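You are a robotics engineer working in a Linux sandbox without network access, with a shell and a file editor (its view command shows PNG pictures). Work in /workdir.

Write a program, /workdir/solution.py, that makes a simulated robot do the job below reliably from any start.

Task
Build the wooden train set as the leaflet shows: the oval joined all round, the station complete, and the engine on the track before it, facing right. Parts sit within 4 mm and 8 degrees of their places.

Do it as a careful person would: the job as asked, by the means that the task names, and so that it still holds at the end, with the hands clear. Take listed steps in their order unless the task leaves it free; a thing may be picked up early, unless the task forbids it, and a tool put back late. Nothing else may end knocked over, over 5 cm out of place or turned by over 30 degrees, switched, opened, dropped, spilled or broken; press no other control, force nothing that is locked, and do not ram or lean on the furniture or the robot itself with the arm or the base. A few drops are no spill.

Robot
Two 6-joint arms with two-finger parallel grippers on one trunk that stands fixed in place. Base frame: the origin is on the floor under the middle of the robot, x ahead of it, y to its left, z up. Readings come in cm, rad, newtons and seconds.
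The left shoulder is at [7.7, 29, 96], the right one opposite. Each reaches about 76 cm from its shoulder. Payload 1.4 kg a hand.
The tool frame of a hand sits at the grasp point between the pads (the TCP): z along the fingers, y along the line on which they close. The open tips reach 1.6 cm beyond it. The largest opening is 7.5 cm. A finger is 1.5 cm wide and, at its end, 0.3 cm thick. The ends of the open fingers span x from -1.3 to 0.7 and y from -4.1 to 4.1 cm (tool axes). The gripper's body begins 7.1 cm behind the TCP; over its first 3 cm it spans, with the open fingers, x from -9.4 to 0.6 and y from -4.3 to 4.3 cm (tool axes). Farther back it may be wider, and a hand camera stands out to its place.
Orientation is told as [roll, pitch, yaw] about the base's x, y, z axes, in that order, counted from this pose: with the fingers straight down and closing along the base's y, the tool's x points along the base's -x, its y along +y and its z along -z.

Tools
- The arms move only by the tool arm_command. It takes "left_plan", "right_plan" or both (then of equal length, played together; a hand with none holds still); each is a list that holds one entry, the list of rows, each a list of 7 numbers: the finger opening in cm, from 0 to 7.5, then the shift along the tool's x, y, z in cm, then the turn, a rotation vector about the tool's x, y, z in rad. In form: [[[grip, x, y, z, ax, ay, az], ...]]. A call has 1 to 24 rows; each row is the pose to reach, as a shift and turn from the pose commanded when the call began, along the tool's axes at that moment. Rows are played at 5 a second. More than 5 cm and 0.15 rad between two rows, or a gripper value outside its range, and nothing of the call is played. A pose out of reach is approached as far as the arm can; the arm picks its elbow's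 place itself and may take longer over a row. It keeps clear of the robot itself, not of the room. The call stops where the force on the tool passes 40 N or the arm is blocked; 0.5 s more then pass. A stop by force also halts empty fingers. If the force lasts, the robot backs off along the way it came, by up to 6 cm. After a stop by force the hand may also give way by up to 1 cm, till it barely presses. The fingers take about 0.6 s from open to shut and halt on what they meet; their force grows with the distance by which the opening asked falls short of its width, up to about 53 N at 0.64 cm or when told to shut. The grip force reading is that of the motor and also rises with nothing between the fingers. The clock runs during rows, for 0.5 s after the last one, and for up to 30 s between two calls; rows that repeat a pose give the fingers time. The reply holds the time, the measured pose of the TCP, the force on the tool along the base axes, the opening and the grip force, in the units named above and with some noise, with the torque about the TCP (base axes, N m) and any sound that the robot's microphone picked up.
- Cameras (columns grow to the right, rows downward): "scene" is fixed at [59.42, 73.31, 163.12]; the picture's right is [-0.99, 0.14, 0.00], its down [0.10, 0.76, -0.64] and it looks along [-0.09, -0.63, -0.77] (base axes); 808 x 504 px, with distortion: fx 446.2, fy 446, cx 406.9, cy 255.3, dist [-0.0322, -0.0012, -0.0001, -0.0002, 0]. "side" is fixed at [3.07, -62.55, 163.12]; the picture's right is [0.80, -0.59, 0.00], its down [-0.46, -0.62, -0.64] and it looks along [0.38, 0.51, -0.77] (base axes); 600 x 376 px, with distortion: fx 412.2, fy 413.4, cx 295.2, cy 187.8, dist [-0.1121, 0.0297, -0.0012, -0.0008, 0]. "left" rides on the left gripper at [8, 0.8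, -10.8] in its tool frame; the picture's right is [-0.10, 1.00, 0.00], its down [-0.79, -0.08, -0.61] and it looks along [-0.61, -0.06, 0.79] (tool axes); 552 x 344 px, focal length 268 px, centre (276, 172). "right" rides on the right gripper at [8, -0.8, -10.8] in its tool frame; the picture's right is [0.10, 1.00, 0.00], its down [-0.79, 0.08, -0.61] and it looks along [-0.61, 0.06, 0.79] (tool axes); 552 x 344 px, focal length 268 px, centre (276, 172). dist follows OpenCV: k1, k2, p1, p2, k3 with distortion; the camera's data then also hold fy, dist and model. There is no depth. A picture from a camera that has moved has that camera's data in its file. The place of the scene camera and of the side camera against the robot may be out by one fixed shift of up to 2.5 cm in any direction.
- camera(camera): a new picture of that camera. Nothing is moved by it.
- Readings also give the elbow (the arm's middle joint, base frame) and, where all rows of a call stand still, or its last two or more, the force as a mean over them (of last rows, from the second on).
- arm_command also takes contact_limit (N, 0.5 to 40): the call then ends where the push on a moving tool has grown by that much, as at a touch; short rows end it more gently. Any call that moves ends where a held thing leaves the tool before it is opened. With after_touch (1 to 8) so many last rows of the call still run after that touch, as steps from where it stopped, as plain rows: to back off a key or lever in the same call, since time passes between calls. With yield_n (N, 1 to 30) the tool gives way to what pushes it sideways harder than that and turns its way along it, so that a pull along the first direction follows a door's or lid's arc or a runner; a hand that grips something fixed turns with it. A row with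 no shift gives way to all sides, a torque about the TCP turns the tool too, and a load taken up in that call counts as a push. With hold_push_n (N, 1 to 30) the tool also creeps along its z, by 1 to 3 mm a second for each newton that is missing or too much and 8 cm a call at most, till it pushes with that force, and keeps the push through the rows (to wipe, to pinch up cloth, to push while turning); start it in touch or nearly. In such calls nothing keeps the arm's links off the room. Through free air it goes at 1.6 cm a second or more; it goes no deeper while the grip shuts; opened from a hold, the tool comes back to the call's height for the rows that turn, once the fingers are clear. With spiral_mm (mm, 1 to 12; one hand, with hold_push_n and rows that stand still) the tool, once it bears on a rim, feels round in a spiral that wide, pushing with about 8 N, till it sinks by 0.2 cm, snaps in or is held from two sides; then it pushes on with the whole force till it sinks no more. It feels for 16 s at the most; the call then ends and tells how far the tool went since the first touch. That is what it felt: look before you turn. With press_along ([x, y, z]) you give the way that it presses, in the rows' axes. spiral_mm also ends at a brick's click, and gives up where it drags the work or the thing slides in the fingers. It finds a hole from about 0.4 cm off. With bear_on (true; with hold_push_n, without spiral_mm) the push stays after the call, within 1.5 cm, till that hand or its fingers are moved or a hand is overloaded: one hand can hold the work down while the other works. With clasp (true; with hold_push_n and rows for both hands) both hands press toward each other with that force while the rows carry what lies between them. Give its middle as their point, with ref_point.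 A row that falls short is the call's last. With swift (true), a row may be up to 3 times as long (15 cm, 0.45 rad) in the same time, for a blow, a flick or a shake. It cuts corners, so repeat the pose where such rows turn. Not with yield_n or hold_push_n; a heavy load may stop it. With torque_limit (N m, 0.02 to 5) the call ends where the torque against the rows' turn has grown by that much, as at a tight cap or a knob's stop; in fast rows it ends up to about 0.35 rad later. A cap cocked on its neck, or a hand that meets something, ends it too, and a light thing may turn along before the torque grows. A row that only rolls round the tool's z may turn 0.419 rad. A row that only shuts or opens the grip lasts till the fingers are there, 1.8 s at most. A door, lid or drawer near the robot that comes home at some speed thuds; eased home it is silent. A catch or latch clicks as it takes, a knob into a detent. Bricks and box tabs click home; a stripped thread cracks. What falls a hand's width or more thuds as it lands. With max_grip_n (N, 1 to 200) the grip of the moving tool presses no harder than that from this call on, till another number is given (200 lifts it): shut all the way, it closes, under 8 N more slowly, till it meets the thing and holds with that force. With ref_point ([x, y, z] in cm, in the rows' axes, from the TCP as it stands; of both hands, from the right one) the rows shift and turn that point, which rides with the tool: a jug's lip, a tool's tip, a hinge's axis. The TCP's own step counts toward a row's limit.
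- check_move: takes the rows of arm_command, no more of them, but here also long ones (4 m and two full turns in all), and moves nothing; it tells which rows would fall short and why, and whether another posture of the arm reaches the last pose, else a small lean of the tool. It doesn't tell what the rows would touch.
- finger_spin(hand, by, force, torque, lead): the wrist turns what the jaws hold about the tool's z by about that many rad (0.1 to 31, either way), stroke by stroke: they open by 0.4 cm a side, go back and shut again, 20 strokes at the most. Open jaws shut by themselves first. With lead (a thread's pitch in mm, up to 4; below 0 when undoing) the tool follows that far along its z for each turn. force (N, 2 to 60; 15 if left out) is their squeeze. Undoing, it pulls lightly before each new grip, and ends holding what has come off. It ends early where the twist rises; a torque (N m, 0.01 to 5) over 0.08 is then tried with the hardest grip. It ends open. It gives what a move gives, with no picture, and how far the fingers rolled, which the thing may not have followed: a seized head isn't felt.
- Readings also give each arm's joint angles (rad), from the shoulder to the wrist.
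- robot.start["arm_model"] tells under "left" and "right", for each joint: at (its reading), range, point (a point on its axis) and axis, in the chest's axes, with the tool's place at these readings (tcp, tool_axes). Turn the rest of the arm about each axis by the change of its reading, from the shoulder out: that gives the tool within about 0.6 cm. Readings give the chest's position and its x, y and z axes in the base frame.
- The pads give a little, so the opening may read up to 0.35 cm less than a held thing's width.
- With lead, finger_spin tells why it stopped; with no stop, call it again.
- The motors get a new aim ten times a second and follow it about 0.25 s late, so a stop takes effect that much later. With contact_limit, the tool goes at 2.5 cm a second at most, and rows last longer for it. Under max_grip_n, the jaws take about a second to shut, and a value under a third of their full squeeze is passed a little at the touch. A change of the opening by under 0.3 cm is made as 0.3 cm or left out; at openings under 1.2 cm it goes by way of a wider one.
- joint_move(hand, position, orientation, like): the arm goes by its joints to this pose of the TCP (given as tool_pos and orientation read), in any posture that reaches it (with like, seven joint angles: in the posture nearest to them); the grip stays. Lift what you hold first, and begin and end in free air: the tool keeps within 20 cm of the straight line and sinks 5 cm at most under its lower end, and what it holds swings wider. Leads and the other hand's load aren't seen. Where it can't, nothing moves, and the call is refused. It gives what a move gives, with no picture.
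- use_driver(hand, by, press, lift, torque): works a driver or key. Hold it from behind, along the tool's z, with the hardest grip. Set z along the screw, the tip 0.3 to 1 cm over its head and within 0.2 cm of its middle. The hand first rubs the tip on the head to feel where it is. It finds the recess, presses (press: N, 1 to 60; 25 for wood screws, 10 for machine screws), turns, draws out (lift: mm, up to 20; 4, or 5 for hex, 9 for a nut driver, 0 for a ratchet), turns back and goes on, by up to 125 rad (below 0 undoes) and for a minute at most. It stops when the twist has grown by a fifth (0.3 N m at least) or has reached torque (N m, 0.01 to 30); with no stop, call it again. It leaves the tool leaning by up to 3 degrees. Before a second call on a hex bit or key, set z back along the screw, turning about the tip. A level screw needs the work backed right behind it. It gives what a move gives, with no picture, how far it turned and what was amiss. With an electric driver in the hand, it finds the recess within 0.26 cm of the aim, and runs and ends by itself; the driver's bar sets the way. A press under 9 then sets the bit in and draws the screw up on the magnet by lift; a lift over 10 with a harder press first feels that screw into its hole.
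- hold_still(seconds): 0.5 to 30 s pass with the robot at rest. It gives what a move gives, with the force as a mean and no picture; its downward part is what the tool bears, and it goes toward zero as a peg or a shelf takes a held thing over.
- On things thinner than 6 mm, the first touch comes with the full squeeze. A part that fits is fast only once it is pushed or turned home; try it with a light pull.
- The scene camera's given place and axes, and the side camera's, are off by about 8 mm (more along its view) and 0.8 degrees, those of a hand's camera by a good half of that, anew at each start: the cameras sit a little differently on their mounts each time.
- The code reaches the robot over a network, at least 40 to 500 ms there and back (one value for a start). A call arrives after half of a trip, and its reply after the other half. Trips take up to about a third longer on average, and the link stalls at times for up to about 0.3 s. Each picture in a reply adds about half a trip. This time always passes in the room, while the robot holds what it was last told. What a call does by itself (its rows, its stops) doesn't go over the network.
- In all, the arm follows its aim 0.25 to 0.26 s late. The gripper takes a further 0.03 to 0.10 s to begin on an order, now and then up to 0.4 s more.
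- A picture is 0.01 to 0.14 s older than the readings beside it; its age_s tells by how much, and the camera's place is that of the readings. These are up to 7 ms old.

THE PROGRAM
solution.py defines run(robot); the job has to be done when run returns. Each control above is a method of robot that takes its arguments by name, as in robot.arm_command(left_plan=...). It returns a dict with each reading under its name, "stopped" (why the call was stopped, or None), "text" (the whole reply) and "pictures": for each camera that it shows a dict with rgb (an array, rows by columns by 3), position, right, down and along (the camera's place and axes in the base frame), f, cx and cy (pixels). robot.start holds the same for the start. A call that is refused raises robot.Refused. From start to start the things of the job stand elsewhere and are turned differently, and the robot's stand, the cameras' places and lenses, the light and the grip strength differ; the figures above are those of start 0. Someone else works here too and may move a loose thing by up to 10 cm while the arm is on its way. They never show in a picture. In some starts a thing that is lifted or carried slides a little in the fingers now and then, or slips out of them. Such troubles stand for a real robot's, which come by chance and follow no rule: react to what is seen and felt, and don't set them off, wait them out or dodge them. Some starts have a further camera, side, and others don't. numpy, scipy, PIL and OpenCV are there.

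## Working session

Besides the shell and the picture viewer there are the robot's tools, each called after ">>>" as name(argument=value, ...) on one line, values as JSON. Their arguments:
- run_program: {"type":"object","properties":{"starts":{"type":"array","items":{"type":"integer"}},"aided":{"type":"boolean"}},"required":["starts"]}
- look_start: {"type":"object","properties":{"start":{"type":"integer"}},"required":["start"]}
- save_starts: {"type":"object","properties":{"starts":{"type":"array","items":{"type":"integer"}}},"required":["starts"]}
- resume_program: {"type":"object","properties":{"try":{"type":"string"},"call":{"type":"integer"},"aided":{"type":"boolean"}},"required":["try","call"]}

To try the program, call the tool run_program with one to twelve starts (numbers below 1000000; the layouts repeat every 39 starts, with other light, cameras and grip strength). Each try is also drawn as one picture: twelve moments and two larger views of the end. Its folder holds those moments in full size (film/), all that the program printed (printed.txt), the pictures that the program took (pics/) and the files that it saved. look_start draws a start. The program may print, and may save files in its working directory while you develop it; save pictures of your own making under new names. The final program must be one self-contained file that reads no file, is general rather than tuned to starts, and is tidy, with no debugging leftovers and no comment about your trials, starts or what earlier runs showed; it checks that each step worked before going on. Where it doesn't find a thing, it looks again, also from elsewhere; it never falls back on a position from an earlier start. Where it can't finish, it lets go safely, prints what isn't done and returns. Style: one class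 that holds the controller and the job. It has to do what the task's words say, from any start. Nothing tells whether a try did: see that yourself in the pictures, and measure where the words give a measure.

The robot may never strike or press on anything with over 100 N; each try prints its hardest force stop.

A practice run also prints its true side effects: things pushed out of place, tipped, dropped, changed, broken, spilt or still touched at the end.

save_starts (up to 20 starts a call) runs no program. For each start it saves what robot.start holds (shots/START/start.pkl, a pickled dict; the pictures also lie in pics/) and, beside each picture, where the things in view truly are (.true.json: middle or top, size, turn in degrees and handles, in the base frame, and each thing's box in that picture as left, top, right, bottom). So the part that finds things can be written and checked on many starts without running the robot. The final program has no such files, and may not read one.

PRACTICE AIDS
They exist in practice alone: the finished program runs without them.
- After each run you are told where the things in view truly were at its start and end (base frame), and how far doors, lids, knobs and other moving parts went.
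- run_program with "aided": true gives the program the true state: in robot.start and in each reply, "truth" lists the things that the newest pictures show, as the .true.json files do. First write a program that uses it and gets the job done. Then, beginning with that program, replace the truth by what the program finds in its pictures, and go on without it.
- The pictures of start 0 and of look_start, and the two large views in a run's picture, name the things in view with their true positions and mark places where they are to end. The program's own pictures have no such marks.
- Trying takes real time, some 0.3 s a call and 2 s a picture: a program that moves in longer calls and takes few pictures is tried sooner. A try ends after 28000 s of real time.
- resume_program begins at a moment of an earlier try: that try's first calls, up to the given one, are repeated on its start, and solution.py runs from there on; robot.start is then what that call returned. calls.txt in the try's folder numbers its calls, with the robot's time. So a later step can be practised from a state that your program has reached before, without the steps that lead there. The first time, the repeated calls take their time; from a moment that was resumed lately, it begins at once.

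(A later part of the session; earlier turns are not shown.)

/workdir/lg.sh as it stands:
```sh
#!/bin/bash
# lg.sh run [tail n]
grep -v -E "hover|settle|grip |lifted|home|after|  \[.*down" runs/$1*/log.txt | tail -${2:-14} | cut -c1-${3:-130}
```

```bash
cd /workdir && sed -n 1,330p src/60_work*
```

```text
    def inspect(self, point, facing=(0, 0, 1)):
        """Has the better placed free hand look at a point that faces some way. It does so from a
        new side each time."""
        best = Record(cost=np.inf)
        for arm in [arm for arm in self.arms if not arm.held]:
            x, y, z, yaw, tilt = self.random.uniform((-32, -28, 12, -1.7, -0.2),
                                                     (12, 28, 20, 1.7, 0.7), (1500, 5)).T
            x, y = x + point[0], y + point[1]
            tools = (shift(x, y, z) @ turn(2, yaw + np.arctan2(y - arm.side * SHOULDER[1], x))
                     @ turn(1, -tilt) @ DOWN)
            cameras = tools @ inverse(self.tool(arm)) @ self.camera(arm)
            local = carry(inverse(cameras), [point])[:, 0]
            pixels = arm.view.focal * local[:, :2] / np.maximum(local[:, 2:], 1) + arm.view.centre
            hidden = grow(np.pad(arm.view.hidden[1:-1, 1:-1], 1, constant_values=True), 45)
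            costs = (2 * np.linalg.norm(local, axis=1) - (cameras[:, :3, 3] - point) @ facing
                     + 0.3 * np.maximum(0, -arm.side * y))
            able = (joint_room(arm.side, self.joints_for(arm, tools)) > 0.15) & ~lookup(hidden, pixels, True)
            able[able] = clearance(widen(self.walls, 3), tools[able], hand_points(arm.width)) > 0
            costs[~able] = np.inf
            if costs.min() < best.cost:
                best = Record(cost=costs.min(), arm=arm, tool=tools[costs.argmin()])
        if best.cost < np.inf:
            self.travel(best.arm, best.tool)
            self.look(best.arm)

    def find_front(self, signal):
        """Looks at the signal from the side till it is plain which faces bear the lamps."""
        for face in range(4):
            if signal.lamps < 0.6 and self.known(signal):
                normal = -(signal.pose @ turn(2, face * PI / 2))[:3, 1]
                self.inspect(carry(signal.pose, [RED_LAMP])[0], 1.6 * normal)
                self.say("lamps", signal.lamps)  # dev

    def missing(self):
        kinds = [part.kind for part in self.parts.values()]
        return [kind for kind, shape in MODELS.items() if kinds.count(kind) < shape.count]

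    def search(self):
        """Looks for missing parts: first where something showed, then all over the table."""
        top = ~grow(~self.top, 10)
        grid = [np.array([x, y, 0.0]) for x in (28, 48, 66) for y in range(-54, 55, 18)]
        visited = []
        while self.missing():
            explained = widen(self.standing(), 2) > 0
            hints = [hint for hint in self.hints[::-1] if not explained[cells(hint)]]
            points = [point for point in hints + grid if top[cells(point)]
                      and all(np.linalg.norm(point - other) > 7 for other in visited)]
            if not points:
                break
            visited.append(points[0])
            self.say("search", self.missing(), points[0])  # dev
            self.inspect(points[0])
        self.hints.clear()

    # ------------------------------------------------------------------------- room to move in

    def standing(self, parts=None):
        """A chart of the heights of some parts, or of all that are not in a hand."""
        if parts is None:
            parts = [part for part in self.parts.values() if not self.holder(part)]
        return relief((part.shape, part.pose) for part in parts)

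    def others(self, part):
        return [other for other in self.parts.values() if other is not part]

    def obstacles(self, part):
        """Charts of what to keep off when moving a part, each with the price of not doing so."""
        loose = {other.slot for other in self.loose()}
        movable = self.standing([other for other in self.others(part) if other.slot in loose])
        fixed = self.standing([other for other in self.others(part) if other.slot not in loose])
        fixed = np.maximum(fixed, widen(self.walls, 0.5))
        everything = np.maximum(fixed, movable)
        return [(widen(fixed, 0.25), np.inf), (widen(movable, 0.5), BLOCKED),
                (widen(everything, 0.75), 1.0), (widen(everything, 1.5), 0.4)]

    def tool_costs(self, arm, tools, opening, obstacles, costs):
        """Adds to costs how awkward it is for a hand to come down to each of some poses."""
        costs = costs + np.zeros(tools.shape[:-2])
        for height in (0, HOVER):
            able = np.isfinite(costs)
            joints = self.joints_for(arm, shift(z=height) @ tools[able])
            room, stretch = joint_room(arm.side, joints), np.maximum(BENT_ELBOW - joints[:, 2], 0)
            costs[able] += 0.8 * sum(abs(joints - snag).max(1) < 0.25 for snag in arm.snags)
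            costs[able] += np.where(room > 0.05, 0.06 / np.maximum(room, 0.05) + 2 * stretch, np.inf)
        able = np.isfinite(costs)
        points = carry(tools[able], hand_points(opening))
        under = cells(points)
        for chart, price in obstacles:
            costs[able] += np.where((points[..., 2] < chart[under]).any(-1), price, 0)
        return costs

    def grip_costs(self, arm, shape, grips, poses, obstacles, costs, seating=False):
        """The same for each pose of a part and each grip on it. For seating a part, the camera
        should look well down on it."""
        tools = poses[:, None] @ grips
        costs = costs + seating * 8 * np.maximum(np.arccos(-tools[..., 2, 2].clip(-1, 1)) - 0.4, 0)
        return self.tool_costs(arm, tools, shape.width + FINGER_GAP, obstacles, costs)

    def plan(self, part, goals, obstacles, extra=None):
        """The easiest way to take a part straight to its seat or, given an extra cost for each,
        to one of some spots."""
        shape, best = part.shape, Record(cost=np.inf, part=part)
        for arm in [self.holder(part)] if self.holder(part) else self.arms:
            if arm.held:
                grips, costs = (inverse(part.pose) @ self.tool(arm))[None], 0.0
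            else:
                grips = shape.grips
                costs = self.grip_costs(arm, shape, grips, part.pose[None], obstacles,
                                        shape.grip_costs)
            costs = costs if extra is None else costs + extra[:, None]
            costs = self.grip_costs(arm, shape, grips, goals, obstacles, costs,
                                    extra is None and not arm.held)
            goal, grip = np.unravel_index(costs.argmin(), costs.shape)
            if costs[goal, grip] < best.cost:
                best = Record(cost=costs[goal, grip], part=part, arm=arm, goal=goals[goal],
                              grip=grips[grip])
        return best

    def plan_stopover(self, part, goals, obstacles, aside):
        """The best way to a free spot from which a part can go on to one of some poses. A part
        that is put aside stays clear of the oval."""
        shape = part.shape
        x, y, yaw = self.random.uniform((20, -55, -PI), (66, 55, PI), (4000, 3)).T
        near = carry(part.pose, [shape.centre])[0, :2, None]
        x[:48], y[:48] = near
        x[48:200], y[48:200] = near + self.random.normal(0, 6, (2, 152))
        spots = flat(x, y, yaw) @ shift(*-shape.centre[:2])
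        taken = np.max([widen(self.standing(self.others(part)), 2.25), widen(self.walls, 6),
                        grow(~self.top, 10)], axis=0)
        oval = widen(relief((step.shape, self.site @ step.pose) for step in OVAL), 3.5)
        spots = spots[clearance(taken, spots, shape.sole) >= 0][:400]
        inside = clearance(oval, spots, shape.sole) < 0
        onward = np.full(len(spots), 12.0)
        for arm in self.arms:
            costs = self.grip_costs(arm, shape, shape.grips, goals, obstacles, shape.grip_costs,
                                    True).min(0)
            easy = np.argsort(costs)[:24]
            costs = self.grip_costs(arm, shape, shape.grips[easy], spots, obstacles, costs[easy])
            onward = np.minimum(onward, costs.min(1))
        ways = np.linalg.norm(spots[:, :3, 3] - part.pose[:3, 3], axis=1)
        extra = onward + np.where(inside, np.inf if aside else 0.3, 0) + 0.02 * ways
        return self.plan(part, spots, obstacles, extra) if len(spots) else Record(cost=np.inf)

    def blocker(self, part, tools, opening):
        """Another loose part that is in the way of a hand at some poses, if there is one."""
        return next((other for other in self.loose() if other is not part and clearance(
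            widen(self.standing([other]), 0.5), tools, hand_points(opening)).min() < 0), None)

    def plan_blocker(self, plan):
        poses = [plan.goal] if plan.arm.held else [plan.goal, plan.part.pose]
        return self.blocker(plan.part, np.array(poses) @ plan.grip, plan.part.shape.width + FINGER_GAP)

    def squatters(self, shape, poses, margin):
        """The loose parts that lie within a margin of where a shape is to go."""
        room = widen(relief((shape, pose) for pose in poses), margin) > 0
        return [part for part in self.loose()
                if not self.holder(part) and (room & (self.standing([part]) > 0)).any()]

    def reachable(self, arm, tools):
        """Joint readings for poses of the tool, or as near to them as the arm gets."""
        return np.clip(self.joints_for(arm, tools), JOINT_LOW + 0.02, JOINT_HIGH - 0.02)

    def straight_path(self, arm, start, goal):
        twist = twist_to(goal, start)
        count = int(max(np.linalg.norm(twist[3:]) / 2.5, np.linalg.norm(twist[:3]) / 0.12)) + 1
        return list(self.reachable(arm, np.array(
            [nudge(start, share * twist) for share in np.arange(1, count + 1) / count])))

    def glide(self, arm, tool, pace=1.0):
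        self.follow(arm, self.straight_path(arm, self.tool(arm), tool), pace)

    def travel(self, arm, goal):
        """Takes a hand up, over whatever is in the way and down to a pose. A load stays low."""
        if not np.allclose(goal, self.tool(arm, self.lookout(arm, 0))):
            self.park(self.arms[arm is self.arms[0]])
        start, points = self.tool(arm), hand_points(arm.width)
        if arm.held:
            points = np.vstack([points, carry(inverse(start) @ arm.held.pose, arm.held.shape.sole)])
        chart = widen(np.maximum(self.standing() + 1.5, self.walls), 2.0)
        best = Record(cost=np.inf)
        for level, inward in product((3.5, 5.5, 9, 11.5, 15)[0 if arm.held else 2:], (0, 7, 14)):
            ends = [shift(z=max(0, level - carry(tool, points)[:, 2].min())) @ tool
                    for tool in (start, goal)]
            pulls = [SHOULDER[:2] * [1, arm.side] - tool[:2, 3] for tool in ends]
            near = [shift(*pull * np.clip(np.linalg.norm(pull) - 28, 0, inward) / np.linalg.norm(pull))
                    @ tool for pull, tool in zip(pulls, ends)]
            way = self.reachable(arm, np.array([ends[0], *near, ends[1]]))
            joints = np.vstack([np.linspace(way[i], way[i + 1], count)
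                                for i, count in enumerate((5, 30, 5))])
            tools = self.base(arm) @ tool_at(arm.side, joints + self.joint_errors(arm, arm.joints))
            hits = (clearance(chart, tools, points) < 0) | (body_room(arm.side, joints) < 0.6)
            cost = hits.sum() + 0.02 * (level + inward)
            if cost < best.cost:
                best = Record(cost=cost, ends=ends, way=list(way[1:] if inward else way[3:]))
        self.say("travel hits", best.cost) if best.cost > 1 else None  # dev
        self.follow(arm, self.straight_path(arm, start, best.ends[0]) + best.way
                    + self.straight_path(arm, best.ends[1], goal))

    def park(self, arm):
        home = self.lookout(arm, 0)
        if abs(arm.joints - home).max() > 0.1:
            self.travel(arm, self.tool(arm, home))

    # ------------------------------------------------------------------------ taking and setting

    def sight(self, arm, part, widely=False):
        """Looks, and fails unless the picture shows a part."""
        self.look(arm, widely)
        if part.seen < self.looks:
            if not arm.held:
                self.forget(part)
            raise RuntimeError(f"the {part.kind} is not where it was expected")

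    def confirm(self, part, planned):
        """Fails if a part has turned out to be far from the pose that a plan was made for."""
        change = twist_to(part.pose, planned)
        if not self.known(part) or np.linalg.norm(change[3:]) > 2 or np.linalg.norm(change[:3]) > 0.3:
            raise RuntimeError(f"the {part.kind} is not where it was expected")

    def holding_at(self, arm, pose):
        """The pose of the tool that brings the part it holds to a pose."""
        return pose @ inverse(arm.held.pose) @ self.tool(arm)

    def pick(self, arm, part, grip):
        """Closes the fingers on a part, looking on the way down."""
        shape, planned = part.shape, part.pose.copy()
        arm.opening = shape.width + FINGER_GAP
        top = carry(part.pose, shape.points)[:, 2].max()
        tips = carry(part.pose @ grip, [[0, 0, TIP]])[0, 2]
        self.travel(arm, shift(z=max(SAFE_LEVEL, top + 2.5) - tips) @ part.pose @ grip)
        self.look(arm)
        self.confirm(part, planned)
        self.glide(arm, shift(z=top + 0.8 - tips) @ part.pose @ grip)
        self.sight(arm, part)
        self.confirm(part, planned)
        for height in (top + 0.3 - tips, 0.0):
            goal = shift(z=height) @ part.pose @ grip
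            for _ in range(3):
                if np.linalg.norm(twist_to(goal, self.tool(arm))[3:]) > 0.17:
                    self.glide(arm, goal)
            off = twist_to(goal, self.tool(arm))
            if abs(off[3:] @ goal[:3, 1]) > 0.35 or np.linalg.norm(off[3:]) > 0.8:
                raise RuntimeError(f"the fingers do not get round the {part.kind}")
        self.note("grip", arm, part, self.tool(arm) @ inverse(grip))  # dev
        self.grip(arm, 0.0)
        if abs(arm.width - shape.width + 0.1) > 0.5:
            raise RuntimeError(f"the fingers did not close on the {part.kind} as they should")
        self.clamp(arm, part, grip)

    def clamp(self, arm, part, grip):
        """Takes in that the fingers have centred a part and turned it square to them."""
        tool = self.tool(arm)
        self.loosen(part, 0.02, 0.1, 0.2, 0.02)
        select = block_diag(tool[:3, [0, 2]].T, tool[:3, 1])
        own = frame_twists(shift(*part.pose[:3, 3]), tool[:3, 3]) @ np.eye(STATES)[part.rows]
        gap = select @ twist_to(tool, part.pose @ grip)
        information = np.linalg.inv(variances(0.015, 0.025, 0.06))
        self.measure(select @ (own - self.tool_twists(arm, tool[:3, 3])), 0, information,
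                     information @ gap)
        arm.held, part.resting = part, False

    def take(self, plan):
        """Gets the part of a plan into the hand and clear of the table."""
        if not plan.arm.held:
            self.pick(plan.arm, plan.part, plan.grip)
            self.glide(plan.arm, shift(z=HOVER) @ self.tool(plan.arm), 0.4)
            self.sight(plan.arm, plan.part)
            self.note("lifted", plan.arm, plan.part, self.tool(plan.arm) @ inverse(plan.grip))  # dev

    def release(self, arm, height):
        """Lets the held part sink to a height: opens the fingers a little and takes them up."""
        part, arm.held = arm.held, None
        self.grip(arm, min(arm.width + 1.1, FULL_OPENING))
        top = carry(part.pose, part.shape.points)[:, 2].max()
        tips = carry(self.tool(arm), [[0, 0, TIP]])[0, 2]
        part.pose = shift(z=height - part.pose[2, 3]) @ part.pose
        self.loosen(part, 0.02, 0.02, 0.08, 0.15)
        self.jostle(part)
        self.glide(arm, shift(z=top + 1.5 - tips) @ self.tool(arm), 0.4)
        self.look(arm)

    def jostle(self, part):
        """Allows for a part having pushed its neighbours a little."""
        for other in self.others(part):
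            if np.linalg.norm(other.pose[:3, 3] - part.pose[:3, 3]) < 20:
                self.loosen(other, 0, 0.003 if other.kind == "station" else 0.006, 0.04)

    def set_down(self, plan):
        """Carries out a plan that ends with its part standing on the table."""
        arm, part = plan.arm, plan.part
        self.take(plan)
        self.travel(arm, self.holding_at(arm, shift(z=2.0) @ plan.goal))
        self.look(arm)
        if self.squatters(part.shape, [plan.goal], 0.5):
            raise RuntimeError(f"the spot for the {part.kind} is taken")
        for _ in range(3):
            self.glide(arm, self.holding_at(arm, shift(z=-0.05) @ plan.goal), 0.3)
            if carry(part.pose, part.shape.sole)[:, 2].min() < 0.1:
                break
        self.note("down", arm, part, plan.goal)  # dev
        self.release(arm, 0.0)

    def insert(self, arm, step):
        """Steers the held part into the mouth of its seat. Where it lands on the rim, it is lifted
        again and set on anew."""
        part, lead = arm.held, np.zeros(2)

        def seat():
            return nearest_alike(part.shape, self.seat(step), part.pose)

        def over(height):
            return self.holding_at(arm, shift(*lead, max(step.entry + height, -0.15)) @ seat())

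        self.glide(arm, over(0.6))
        self.sight(arm, part)
        for _ in range(12):
            self.note("hover", arm, part, seat())  # dev
            tools = np.array([over(height) for height in (0.35, 0.2, -0.1, -0.4, -0.65)])
            self.follow(arm, self.reachable(arm, tools), 0.2)
            self.jostle(part)
            self.sight(arm, part)
            if misfit(part.shape, part.pose, seat()).height < max(step.entry - 0.3, step.entry / 2):
                self.note("home", arm, part, seat())  # dev
                return
            lead = np.clip(lead + 0.4 * (seat() - part.pose)[:2, 3], -0.25, 0.25)
        raise RuntimeError(f"the {part.kind} does not go into its seat")

    def settle(self, arm, step):
        """Shifts the held piece of track within its joints to just where the leaflet has it."""
```

```bash
cd /workdir && sed -n 331,640p src/60_work*; cat dev/main.py dev/log.py; cat build.py; cat replay.py
```

```text
        part, lead = arm.held, np.zeros(2)
        for attempt in range(5):
            closing = step is OVAL[-1] and not self.tallies["touch", step.index]
            goal = self.seat(step) if closing else self.site @ step.pose
            off = misfit(part.shape, part.pose, goal)
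            self.note("settle", arm, part, goal)  # dev
            if off.side < 0.08 + 0.015 * attempt and off.height < 0.3:
                break
            lead += 0.5 * (goal - part.pose)[:2, 3] * (attempt > 0)
            self.glide(arm, self.holding_at(arm, shift(*lead, 0.12) @ goal), 0.5)
            self.jostle(part)
            self.sight(arm, part)

    def fetch(self, part):
        """Draws a piece of track that no grip reaches nearer, by a fingertip in one of its grooves."""
        half = RADIUS * HALF_BEND if part.kind == "curve" else HALF_STRAIGHT
        ends = along_track(part.kind, np.array([1 - half, half - 1]))
        spots = carry(part.pose @ ends, [(0, y, TRACK_TOP) for y in (-1.3, 1.3)]).reshape(-1, 3)
        spots = np.tile(spots, (600, 1))
        obstacles, best = self.obstacles(part), Record(cost=np.inf)
        for arm in self.arms:
            tilt, roll, slant = self.random.uniform((0, -2, -0.7), (1.15, 2, 0.7), (len(spots), 3)).T
            azimuth = np.arctan2(spots[:, 1] - arm.side * SHOULDER[1], spots[:, 0] - SHOULDER[0])
            tools = (shift(*spots.T) @ turn(2, azimuth) @ turn(1, -tilt) @ turn(2, roll) @ DOWN
                     @ shift(z=-TIP))
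            pulls = shift(-FETCH * np.cos(azimuth + slant), -FETCH * np.sin(azimuth + slant))
            costs = 2.5 * tilt + abs(slant)
            for motion in (np.eye(4), pulls):
                costs = self.tool_costs(arm, shift(z=-0.6) @ motion @ tools, 0.0, obstacles, costs)
            for chart, price in obstacles:
                costs += np.where(clearance(chart, pulls @ part.pose, part.shape.sole) < -0.1, price, 0)
            if costs.min() < best.cost:
                best = Record(cost=costs.min(), arm=arm, pull=pulls[costs.argmin()],
                              touch=inverse(part.pose) @ tools[costs.argmin()])
        self.say("fetch", part.pose[:2, 3], best.cost)  # dev
        if best.cost == np.inf:
            raise RuntimeError(f"the {part.kind} is out of reach")
        arm, planned = best.arm, part.pose.copy()
        poses = np.array([shift(*share * best.pull[:3, 3]) @ part.pose for share in (0, 0.5, 1)])
        blocker = self.blocker(part, poses @ best.touch, 0.0) or next(
            (other for other in self.squatters(part.shape, poses[1:], 0.5) if other is not part), None)
        if blocker:
            return self.put_aside(blocker, 1)
        arm.opening = 0.0
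        for height, move in ((SAFE_LEVEL - TRACK_TOP, self.travel), (1.2, self.glide)):
            move(arm, shift(z=height) @ part.pose @ best.touch)
            self.look(arm)
            self.confirm(part, planned)
        pressed = shift(z=-0.8) @ part.pose @ best.touch
        for tool in (pressed, best.pull @ pressed, shift(z=SAFE_LEVEL) @ best.pull @ pressed):
            self.glide(arm, tool, 0.3)
        self.forget(part)
        return self.inspect(poses[-1, :3, 3])

    # ---------------------------------------------------------------------------------- the steps

    def choose_site(self):
        """Picks the place for the station, facing the robot, at which the oval is easiest to lay."""
        walls = [(widen(self.walls, 1.5), np.inf)]
        others = self.standing([part for part in self.parts.values() if part.kind != "station"])
        sites = [self.edge @ flat(max(4.0, 24 - self.edge[0, 3]) + x, y, -PI / 2)
                 for x in (0, 2) for y in range(-6, 7, 2)]
        costs = np.zeros(len(sites))
        for step in OVAL:
            shape, poses = step.shape, np.array(sites) @ step.pose
            easiest = np.min([self.grip_costs(arm, shape, shape.grips, poses, walls, shape.grip_costs)
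                              for arm in self.arms], (0, 2))
            taken = clearance(widen(others, 1.5), poses, shape.sole) < 0
            costs += np.minimum(easiest, 20) + 0.3 * taken
        self.site = sites[costs.argmin()]
        self.take_stock()

    def take_stock(self):
        """Finds the part that sits in the seat of each step. Once the station stands on its site,
        the site goes with it."""
        for step in STEPS:
            goals, before = [self.site @ step.pose], self.occupants[step.index - 1]
            if step.track and before:
                goals.append(joined(step.kind, before.kind, before.pose))
            reach, twist = (3.5, 0.15) if not step.index else (1.2, 0.2) if step.track else (0.6, 0.7)
            self.occupants[step.index] = None
            for part, goal in product(self.parts.values(), goals):
                if part.kind == step.kind and not self.holder(part):
                    off = misfit(part.shape, part.pose, goal)
                    if (off.side < reach and off.yaw < twist and off.tilt < 0.12
                            and off.height < max(0.18, 0.3 * step.entry)):
                        self.occupants[step.index] = part
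            if self.occupants[0]:
                self.site = self.occupants[0].pose

    def loose(self):
        seated = {part.slot for part in self.occupants if part}
        return [part for part in self.parts.values() if part.slot not in seated]

    def seat(self, step):
        """Where the part of a step goes in, by what is known now of the parts that it joins."""
        pose = self.site @ step.pose
        if step.track:
            before, after = (self.occupants[(step.index + way) % len(OVAL)] for way in (-1, 1))
            pose = joined(step.kind, before.kind, before.pose) if before else pose
            if after:
                ends = np.array([(pose @ joint_centre(step.kind, sign))[:3, 3] for sign in (-1, 1)])
                socket = after.pose @ joint_centre(after.kind, -1) @ shift(-JOINT_SLACK)
                pose = laid_on(ends, np.array([ends[0], socket[:3, 3]])) @ pose
        elif step.kind == "roof":
            posts = [self.occupants[other.index] for other in STEPS if other.kind == "post"]
            if all(posts):
                tops = np.array([carry(post.pose, [[0, 0, 6.0]])[0] for post in posts])
                pose = laid_on(carry(self.site, np.c_[POST_HOLES, [0, 0]]), tops) @ pose
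        return pose

    def put_aside(self, part, depth=0):
        """Takes a loose part out of the way, after whatever is in its own way."""
        goals = np.vstack([alike(step.shape, self.site @ step.pose) for step in STEPS
                           if step.kind == part.kind and not self.occupants[step.index]]
                          or [[self.site]])
        plan = self.plan_stopover(part, goals, self.obstacles(part), part.kind != "station")
        self.say("aside", part.kind, part.pose[:2, 3], plan.cost)  # dev
        if plan.cost == np.inf or depth > 2:
            raise RuntimeError(f"the {part.kind} cannot be put aside")
        blocker = None if plan.arm.held else self.plan_blocker(plan)
        if blocker:
            self.put_aside(blocker, depth + 1)
        else:
            self.set_down(plan)

    def choose_plan(self, step, parts):
        """The easiest way for one of some parts into a seat: direct, or by way of a stopover."""
        goals, obstacles = alike(step.shape, self.seat(step)), map(self.obstacles, parts)
        choices = list(zip(parts, obstacles))
        plan = min((self.plan(part, goals, around) for part, around in choices),
                   key=lambda plan: plan.cost)
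        plan.direct = True
        for part, around in choices if plan.cost > 2.5 else ():
            detour = self.plan_stopover(part, goals, around, False)
            if detour.cost + 0.5 * plan.direct < plan.cost:
                plan, detour.direct = detour, False
        return plan

    def work_on(self, step):
        """Does a step, or the next thing that is needed for it."""
        held = [arm.held for arm in self.arms if arm.held]
        if held and held[0].kind != step.kind:
            return self.put_aside(held[0])
        parts = held or [part for part in self.loose() if part.kind == step.kind]
        if not parts:
            self.search()
            if step.kind in self.missing():
                raise RuntimeError(f"the {step.kind} is not to be found")
            return None
        if step.kind == "signal" and not held:
            self.find_front(parts[0])
        squatters = self.squatters(step.shape, [self.seat(step)], 1.75 if step.index < 10 else 0)
        squatters.sort(key=lambda part: part.kind == step.kind)
        if squatters and (held or len(squatters) > 1 or squatters[0].kind != step.kind):
            return self.put_aside((held + squatters)[0])
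        plan = self.choose_plan(step, squatters or parts)
        self.say("step", step.index, step.kind, plan.part.pose[:2, 3], plan.cost, plan.direct)  # dev
        if plan.cost == np.inf and step.track and not held:
            return self.fetch(plan.part)
        if plan.cost == np.inf:
            raise RuntimeError(f"the {step.kind} is out of reach")
        arm, blocker = plan.arm, self.plan_blocker(plan)
        if blocker:
            return self.put_aside(arm.held or blocker)
        if not plan.direct or not step.index:
            return self.set_down(plan)
        self.take(plan)
        self.travel(arm, self.holding_at(arm, shift(z=step.entry + 2.2) @ plan.goal))
        self.sight(arm, plan.part, True)
        if self.occupants[step.index] or self.squatters(step.shape, [self.seat(step)], 0):
            raise RuntimeError(f"the seat of the {step.kind} is taken")
        self.insert(arm, step)
        if step.track:
            self.settle(arm, step)
        self.release(arm, step.pose[2, 3])
        self.note("after", arm, plan.part, nearest_alike(step.shape, self.site @ step.pose, plan.part.pose))  # dev
        return None

    def stray(self):
        """The step whose piece of track has strayed farthest from its place, if it is too far."""
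        worst, chosen = STRAY, None
        for step, part in zip(OVAL[1:], self.occupants[1:]):
            if part and self.tallies["touch", step.index] < 2:
                off = misfit(part.shape, part.pose, self.site @ step.pose)
                way = off.side + 0.05 if step is OVAL[-2] and not self.occupants[9] else off.middle
                if way > worst:
                    worst, chosen = way, step
        return chosen

    def touch_up(self, step):
        """Grips a piece of track where it lies and shifts it back to its place."""
        part = self.occupants[step.index]
        self.tallies["touch", step.index] += 1
        plan = self.plan(part, part.pose[None], self.obstacles(part))
        self.say("touch up", step.index, plan.cost)  # dev
        if plan.cost < BLOCKED:
            self.pick(plan.arm, part, plan.grip)
            self.sight(plan.arm, part)
            self.settle(plan.arm, step)
            self.release(plan.arm, 0.0)

    def doubtful(self, step):
        """A point that needs a closer look before work goes on: the seat of a step that was done
        before, or a loose part that was seen just once or does not seem to stand on the table."""
        if self.tallies["done", step.index] and self.tallies["doubt", step.index] < 2:
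            self.tallies["doubt", step.index] += 1
            return (self.site @ step.pose)[:3, 3]
        for part in self.loose():
            if (part.sightings < 2 or not part.resting) and part.doubts < 2:
                part.doubts += 1
                return part.pose[:3, 3]
            if part.sightings < 2:
                self.forget(part)
        return None

    def review(self):
        """Looks over the whole oval, from both ends and from the front."""
        for x in (-12, 12):
            self.inspect(carry(self.site, [(x, 10, 0)])[0])
        signal = next((part for part in self.occupants if part and part.kind == "signal"), None)
        if signal:
            self.inspect(carry(signal.pose, [RED_LAMP])[0], -1.6 * self.site[:3, 1])

    def advance(self):
        """Does the next thing that is needed. Tells whether all is done and checked."""
        self.take_stock()
        step = next((step for step in STEPS if not self.occupants[step.index]), None)
        free = not any(arm.held for arm in self.arms)
        stage = step.index if step else len(STEPS)
        for index in range(stage):
            self.tallies["done", index], self.tallies["doubt", index] = 1, 0
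        point = self.doubtful(step) if step and free else None
        if point is not None:
            self.say("doubt", step.index, point)  # dev
            self.inspect(point)
        elif free and stage in (len(OVAL), len(STEPS)) and not self.tallies["review", stage]:
            self.tallies["review", stage] = 1
            self.review()
            self.report()  # dev
        elif free and stage >= len(OVAL) - 1 and self.stray():
            self.tallies["review", len(STEPS)] = 0
            self.touch_up(self.stray())
        elif step:
            self.tallies["review", len(STEPS)] = 0
            self.work_on(step)
        elif not free:
            self.put_aside(next(arm.held for arm in self.arms if arm.held))
        else:
            return True
        return False

    def recover(self):
        """Brings both arms into a known state after something went wrong."""
        for arm in self.arms:
            if not arm.held and arm.opening == 0 and arm.width > 0.5:
                self.grip(arm, min(arm.width + 1.1, FULL_OPENING))
            tips = carry(self.tool(arm), [[0, 0, TIP]])[0, 2]
            if tips > 15 and not arm.held:
                continue
            arm.snags.append(arm.joints)
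            place = arm.held and arm.held.pose[:3, 3] * [1, 1, 0]
            self.glide(arm, shift(z=2.0 if arm.held else max(2, 10 - tips)) @ self.tool(arm))
            self.jump(arm, arm.joints)
            if arm.held and arm.width < arm.held.shape.width - 0.9:
                self.say("lost", arm.held.kind, place)  # dev
                self.forget(arm.held)
                arm.held = None
                self.inspect(place)
            else:
                self.look(arm)

    def build(self):
        self.survey()
        self.chart_table()
        self.search()
        self.choose_site()
        self.carry_on()

    def carry_on(self):
        troubles = 0
        for _ in range(70):
            self.save()  # dev
            seated = sum(map(bool, self.occupants))
            try:
                if troubles > 5 or self.advance():
                    break
                troubles *= sum(map(bool, self.occupants)) <= seated
            except RuntimeError as trouble:
                print("Trying again:", trouble)
                troubles += 1
                self.recover()
        for arm in self.arms:
            if arm.held:
                self.put_aside(arm.held)
            self.park(arm)
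def run(robot):
    import contextlib
    b=Dev(Rec(robot));cv2.setNumThreads(1)
    with open('log.txt','w',buffering=1) as f, contextlib.redirect_stdout(f):
        try:
            if robot.start['time_s']>0: b.load(open('/workdir/resume.txt').read().strip());b.carry_on()
            else: b.build()
        except Exception: traceback.print_exc(file=sys.stdout)
        b.save()
        if b.site is not None: b.report()
    L=open('log.txt').read().splitlines()
    print(sum('Trying' in l for l in L),'retries;',L[-2][:100] if 'Error' in L[-2] else '',L[-1][:330])
import traceback
np.set_printoptions(precision=2,suppress=True,linewidth=170)
class Dev(TrainBuilder):
    def note(s,tag,arm,part,goal):
        g=twist_to(part.pose,goal)
        print(f'  [{s.robot.n}] {tag} {part.kind} {arm.name[0]} d={(g[3:]*10).round(1)} rot={np.degrees(g[:3]).round(1)} q={part.quality:.2f} w={arm.width}')
    def say(s,*a): print(f'[{s.robot.n} t={s.robot.t:.0f}]',*[round(x,2) if isinstance(x,float) else x for x in a])
    def look(s,arm,widely=True):
        d=dict(arms=[Record(**{**a.__dict__,'view':None,'held':a.held and a.held.slot}) for a in s.arms],parts={k:Record(**{**p.__dict__,'shape':None}) for k,p in s.parts.items()},covariance=s.covariance,looks=s.looks,site=s.site,walls=None)
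        open(f'K{s.robot.n+1:04d}.pkl','wb').write(pickle.dumps(d))
        v=super().look(arm,widely)
        im=(255*np.clip(v.colour/255,0,1)**.8).astype('u1');im=cv2.resize(im,None,fx=2,fy=2,interpolation=cv2.INTER_CUBIC)
        for p in s.parts.values():
            if depth(v,p.pose[:3,3])<4: continue
            px=project(v,model_edges(v,p.shape,p.pose)[0])*2+.5;col=(255,0,255) if p.seen==s.looks else (0,255,255)
            for q in np.rint(px).astype(int):
                if 0<=q[0]<1103 and 0<=q[1]<687: im[q[1]:q[1]+2,q[0]:q[0]+2]=col
        cv2.imwrite(f'L{s.robot.n:04d}.jpg',im[::-1,::-1,::-1],[cv2.IMWRITE_JPEG_QUALITY,85])
        return v
    def save(s):
        d={k:v for k,v in s.__dict__.items() if k!='robot' and not callable(v)}
        open(f'S{s.robot.n:04d}.pkl','wb').write(zlib.compress(pickle.dumps(d),1))
    def load(s,path):
        s.__dict__.update(pickle.loads(zlib.decompress(open(path,'rb').read())))
        for p in s.parts.values(): p.shape=MODELS[p.kind];p.__dict__.setdefault('doubts',0);p.__dict__.setdefault('missed',-1)
        s.robot.n=int(path[-8:-4]);open('off','w').write(str(s.robot.n))
    def report(s):
        out=[]
        for st in STEPS:
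            p=s.occupants[st.index]
            if p:
                m=misfit(p.shape,p.pose,s.site@st.pose);out.append('%s %.1f/%.1f/%.0f'%(st.kind[:3],m.middle*10,m.height*10,np.degrees(m.yaw)))
            else: out.append(st.kind.upper())
        s.say('END',', '.join(out))
import glob,sys,re
src=''.join(open(f).read() for f in sorted(glob.glob('/workdir/src/*.py')))
open('/workdir/core.py','w').write(src)
if len(sys.argv)>1:
    if sys.argv[1]=='final': open('/workdir/solution.py','w').write(''.join(l for l in src.splitlines(True) if not l.rstrip().endswith('# dev')))
    else: open('/workdir/solution.py','w').write(src+'\n\n'+'\n\n'.join(open(f'/workdir/dev/{n}.py').read() for n in sys.argv[1:]))
from dv import *
def load(path):
    f=open(path+'/calls.pkl','rb');L=[]
    while True:
        try: L.append(pickle.load(f))
        except EOFError: return L
class Fake:
    class Refused(Exception): pass
    def __init__(s,path): s.L=load(path);s.start=s.L[0][2];s.i=0
    def __getattr__(s,name):
        def call(**kw):
            s.i+=1;n,k,r=s.L[s.i];assert n==name,(n,name,s.i);return r
        return call
def overlay(b,v,flip=True):
    im=(255*np.clip(v.colour/255,0,1)**.8).astype('u1')
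    for p in b.parts.values():
        if depth(v,p.pose[:3,3])<4: continue
        px=project(v,model_edges(v,p.shape,p.pose)[0]);col=(255,0,255) if p.seen==b.looks else (0,255,255)
        for q in np.rint(px).astype(int):
            if 0<=q[0]<552 and 0<=q[1]<344: im[q[1],q[0]]=col
    return im[::-1,::-1]
import zlib,glob,os
def state(path):
    b=TrainBuilder(None);b.__dict__.update(pickle.loads(zlib.decompress(open(path,'rb').read())))
    for p in b.parts.values(): p.shape=MODELS[p.kind]
    return b
class Stop(Exception): pass
def upto(run,n):
    """builder replayed to just before call n (needs unchanged decisions)"""
    r=glob.glob('/workdir/runs/'+run+'*')[0];S=[f for f in sorted(glob.glob(r+'/S*.pkl')) if int(f[-8:-4])<n][-1]
    b=state(S);L=load(r);n0=int(S[-8:-4]);off=int(open(r+'/off').read()) if os.path.exists(r+'/off') else 0
    class F:
        Refused=Stop;i=n0
        def __getattr__(s,name):
            def call(**kw):
                s.i+=1
                if s.i==n: raise Stop
                k,_,rep=L[s.i-off];assert k==name,(k,name,s.i);return rep
            return call
    b.robot=F();b.note=b.say=b.save=lambda *a:None
    try: b.carry_on()
    except Stop: pass
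    return b,L[n-off][2]
_L={}
def snap(run,n):
    """builder just before look n, ready for b.look(arm)"""
    r=glob.glob('/workdir/runs/'+run+'*')[0]
    if r not in _L: _L.clear();_L[r]=load(r)
    off=int(open(r+'/off').read()) if os.path.exists(r+'/off') else 0
    _,kw,rep=_L[r][n-off];b=TrainBuilder(Record(camera=lambda **k:rep));b.__dict__.update(pickle.load(open(r+'/K%04d.pkl'%n,'rb')))
    for p in b.parts.values(): p.shape=MODELS[p.kind]
    for a in b.arms: a.held=b.parts.get(a.held)
    for p in b.parts.values(): p.lamps=float(np.max(p.lamps))
    if b.site is not None:
        b.take_stock()
        for i in range(max([0]+[k+1 for k,p in enumerate(b.occupants) if p])): b.tallies['done',i]=1
    b.note=b.say=lambda *a:None
    return b,b.arms[kw['camera']=='right'],rep['pictures'][kw['camera']]
```

```bash
cd /workdir && ls runs | tail -8; ./lg.sh 024_start1 14 200; echo; ./lg.sh 024_start0 14 200; echo; ./lg.sh 024_start4 30 200; cat t15.py; cat t12.py; cat cl.py; cat lv.py; cat dv.py
```

```text
023_start3
023_start4
024_start0
024_start1
024_start2
024_start3
024_start4
024_start9
[491 t=616] step 15 post [53.98  3.43] 1.75 True
[514 t=651] step 16 roof [61.86 55.96] inf True
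Trying again: the roof is out of reach
[517 t=653] step 16 roof [61.86 55.96] inf True
Trying again: the roof is out of reach
[520 t=656] step 16 roof [61.86 55.96] inf True
Trying again: the roof is out of reach
[523 t=658] step 16 roof [61.86 55.96] inf True
Trying again: the roof is out of reach
[526 t=661] step 16 roof [61.86 55.96] inf True
Trying again: the roof is out of reach
[526 t=661] step 16 roof [61.86 55.96] inf True
Trying again: the roof is out of reach
[527 t=666] END sta 0.0/0.0/0, cur 1.5/0.0/1, cur 1.0/0.0/0, cur 1.7/-0.1/0, cur 0.7/-0.0/1, str 0.8/0.1/0, cur 0.4/0.1/0, cur 0.5/0.0/0, cur 0.7/0.1/0, cur 0.6/0.1/0, eng 1.5/-0.1/0, sig 1.5/-0.9/1, 

[417 t=507] step 12 tree [54.38 28.44] 0.49 True
[437 t=529] step 13 tree [80.92 46.35] inf True
Trying again: the tree is out of reach
[440 t=531] step 13 tree [80.93 46.35] inf True
Trying again: the tree is out of reach
[443 t=534] step 13 tree [80.92 46.35] inf True
Trying again: the tree is out of reach
[446 t=536] step 13 tree [80.92 46.35] inf True
Trying again: the tree is out of reach
[446 t=536] step 13 tree [80.92 46.35] inf True
Trying again: the tree is out of reach
[446 t=536] step 13 tree [80.92 46.35] inf True
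Trying again: the tree is out of reach
[447 t=542] END sta 0.0/0.0/0, cur 0.7/0.0/1, cur 0.9/0.0/0, cur 1.0/0.0/0, cur 0.4/0.1/0, str 1.0/0.1/0, cur 0.9/-0.1/1, cur 0.5/-0.0/0, cur 0.3/-0.0/0, cur 1.2/0.0/0, eng 1.6/-0.1/0, sig 0.7/-1.2/0,

[222 t=265] step 5 straight [ 34.34 -38.4 ] 1.57 True
[249 t=290] step 6 curve [32.55 34.91] 0.38 True
[270 t=314] step 7 curve [43.92 35.17] 1.21 True
[293 t=342] step 8 curve [20.37 36.08] inf True
[293 t=342] fetch [20.37 36.08] 5.13
Trying again: the curve is not where it was expected
[302 t=358] doubt 8 [20.36 36.08  0.  ]
[306 t=369] step 8 curve [63.07 38.96] inf True
[306 t=369] fetch [63.07 38.96] 1.21
[316 t=388] doubt 8 [62.83 38.65  0.  ]
[318 t=391] step 8 curve [20.37 36.08] inf True
[318 t=391] fetch [20.37 36.08] inf
Trying again: the curve is out of reach
[321 t=394] step 8 curve [20.37 36.08] inf True
[321 t=394] fetch [20.37 36.08] 6.67
Trying again: the curve is not where it was expected
[330 t=409] doubt 8 [20.38 36.1   0.  ]
[334 t=418] step 8 curve [62.81 38.73] inf True
[334 t=418] fetch [62.81 38.73] 1.06
[343 t=433] doubt 8 [62.77 38.67  0.  ]
[346 t=439] step 8 curve [20.38 36.08] inf True
[346 t=439] fetch [20.38 36.08] inf
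Trying again: the curve is out of reach
[349 t=442] step 8 curve [20.39 36.08] inf True
[349 t=442] fetch [20.39 36.08] inf
Trying again: the curve is out of reach
[352 t=445] step 8 curve [20.38 36.08] inf True
[352 t=445] fetch [20.38 36.08] inf
Trying again: the curve is out of reach
[356 t=452] END sta 0.0/0.0/0, cur 0.2/0.0/1, cur 0.7/0.0/0, cur 1.7/0.0/0, cur 1.2/0.0/0, str 1.3/0.1/0, cur 0.2/0.0/1, cur 1.0/0.0/1, CURVE, CURVE, ENGINE, SIGNAL, TREE, TREE, POST, POST, ROOF
from replay import *
import time
def chart(b,extra=()):
    im=np.zeros(GRID+(3,),'u1');im[b.top]=(40,90,40);im[b.walls>0]=(90,90,90)
    h=b.standing();im[h>0]=(220,180,110);im[h>2]=(255,80,80)
    for P,m in extra: im[relief([(m,P)])>0]//=2
    return im[::-1,::-1].copy()
if __name__=='__main__':
  ims=[]
  for n,kind in ((242,'roof'),(383,'curve')):
    b=state('runs/019_start9/S%04d.pkl'%n);ims.append(chart(b))
    p=[q for q in b.loose() if q.kind==kind][0];ob=b.obstacles(p)
    print(kind,p.pose[:3,3],np.degrees(yaw_of(p.pose)))
    for arm in b.arms:
        print(' pick',arm.name,np.sort(b.grip_costs(arm,p.shape,p.shape.grips,p.pose[None],ob,p.shape.grip_costs)[0])[:5])
        print(' free',np.sort(b.grip_costs(arm,p.shape,p.shape.grips,p.pose[None],[],p.shape.grip_costs)[0])[:5])
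        st=STEPS[9 if kind=='curve' else 16];g=alike(p.shape,b.seat(st))
        print(' seat',np.sort(b.grip_costs(arm,p.shape,p.shape.grips,g,ob,p.shape.grip_costs).ravel())[:5])
        print(' free',np.sort(b.grip_costs(arm,p.shape,p.shape.grips,g,[],p.shape.grip_costs).ravel())[:5])
  mont(ims,2,s=1)
  L=load('runs/019_start9')
  for i in range(225,241):
    n,k,r=L[i-190]
    if n=='arm_command': h=list(k)[0].split('_')[0];print(i,len(k[h+'_plan'][0]),np.delete(r[h+'_joint angles'],2),r[h+'_wrist_force'],r[h+'_tool_pos'])
# which parts have no feasible grip at their true start poses (table only)
from dv import *
for s in range(39):
    out=[]
    for t in truth(s):
        k,P=tpose(t);m=MODELS[k];best=-1
        tools=P@m.grips;ok=carry(tools,hand_points(m.width+1.4))[...,2].min(-1)>0
        n=0
        for side in (1,-1):
            r=np.minimum(joint_room(solve_joints(side,tools)),joint_room(solve_joints(side,shift(z=3)@tools)))
            n+=((r>.06)&ok).sum()
        if n<3:
            d=P[:2,3]-[6,30*np.sign(P[1,3])]
            out.append('%s n=%d (%.0f,%.0f) r=%.0f off=%.0f'%(k,n,*P[:2,3],np.hypot(*d),np.degrees(wrap(yaw_of(P)-np.arctan2(d[1],d[0]),PI))))
    if out: print(s,out)
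for k,m in MODELS.items(): print(k,carry(m.grips,hand_points(m.width+1.4))[...,2].min(-1)[:7].round(2))
# cl.py run a b : list calls with aim vs reading
from replay import *
r=glob.glob('runs/'+sys.argv[1]+'*')[0];L=load(r);off=int(open(r+'/off').read()) if os.path.exists(r+'/off') else 0
np.set_printoptions(precision=2,suppress=True,linewidth=170)
for n in range(int(sys.argv[2]),int(sys.argv[3])+1):
    name,kw,rep=L[n-off]
    if name=='camera': print(n,'cam',kw['camera']);continue
    h=kw.get('hand') or [k[:-5] for k in kw if k.endswith('_plan')][0]
    last=np.array(kw[h+'_plan'][0][-1]) if name=='arm_command' else ''
    print(n,name[:5],h[0],len(kw[h+'_plan'][0]) if name=='arm_command' else '',last,'pos',rep[h+'_tool_pos'],'F',rep[h+'_wrist_force'],'q',np.delete(rep[h+'_joint angles'],2),rep['stopped'] or '', rep['text'][:150] if len(sys.argv)>4 else '')
# lv.py run n1 n2 ... : montage of overlay looks (nearest at or before)
import sys,glob,cv2
from mont import mont
r=glob.glob('runs/'+sys.argv[1]+'*')[0];fs=sorted(glob.glob(r+'/L*.jpg'));ims=[];lab=[]
for a in sys.argv[2:]:
    if '-' in a: lo,hi=map(int,a.split('-'));sel=[f for f in fs if lo<=int(f[-8:-4])<=hi]
    else: sel=[[f for f in fs if int(f[-8:-4])<=int(a)][-1]]
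    for f in sel: ims.append(cv2.imread(f)[:,:,::-1]);lab.append(f[-8:-4])
n=len(ims);mont(ims,1 if n==1 else 2 if n<=4 else 3,s=1 if n==1 else .66 if n<=4 else .45,label=lab)
# dev helpers
import pickle,sys
from core import *
from mont import *
from tr import truth
np.set_printoptions(precision=3,suppress=True,linewidth=170)
KIND={'toy station':'station','curved track':'curve','straight track':'straight','toy engine':'engine','roof post':'post','toy signal':'signal','toy tree':'tree','station roof':'roof'}
def tpose(t):
    k=KIND.get(t['name'],'roof'); off={'curve':(-.43,-.305),'straight':(-.86,0),'station':(0,-4.8)}.get(k,(0,0))
    P=flat(*t['centre'][:2],np.radians(t['yaw']))@shift(*off); P[2,3]=t['foot_top_z'][0]-74
    return k,P
def toolpose(r,h):
    P=np.eye(4);P[:3,:3]=Rotation.from_euler('xyz',r[h+'_orientation']).as_matrix();P=P@DOWN;P[:3,3]=np.array(r[h+'_tool_pos'])-[0,0,74];return P
def mkview(p,cloth=None):
    P=np.eye(4);P[:3,:3]=np.c_[p['right'],p['down'],p['along']];P[:3,3]=p['position']-[0,0,74]
    U,_,V=np.linalg.svd(P[:3,:3]);P[:3,:3]=U@V
    c=cloth_colour(p['rgb']) if cloth is None else cloth
    if c is None: c=CLOTH_COLOUR
    col=cv2.GaussianBlur(p['rgb'].astype('f4'),(0,0),.6)*CLOTH_COLOUR/c
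    v=Record(pose=P,focal=p['f'],centre=np.array([p['cx']-.5,p['cy']-.5]),colour=col,labels=paint_labels(col),rgb=p['rgb'])
    v.hidden=np.zeros(v.labels.shape,bool);return v
def crop(v,px,pts=(),S=400,half=None,cols=((255,0,255),(0,255,255),(255,255,0))):
    lo,hi=px.min(0),px.max(0);c=(lo+hi)/2;half=half or (hi-lo).max()/2+8;s=S/2/half
    M=np.array([[-s,0,S/2+s*c[0]],[0,-s,S/2+s*c[1]]])
    im=cv2.warpAffine(np.clip(v.rgb*1.0,0,255).astype('u1'),M,(S,S),flags=cv2.INTER_CUBIC)
    im=(255*(im/255.)**.75).astype('u1')
    for P,col in zip(pts,cols):
        for q in P:
            if np.isfinite(q).all(): cv2.circle(im,tuple(np.rint((M@np.r_[q,1])*16).astype(int)),16,col,-1,cv2.LINE_AA,4)
    return im
```

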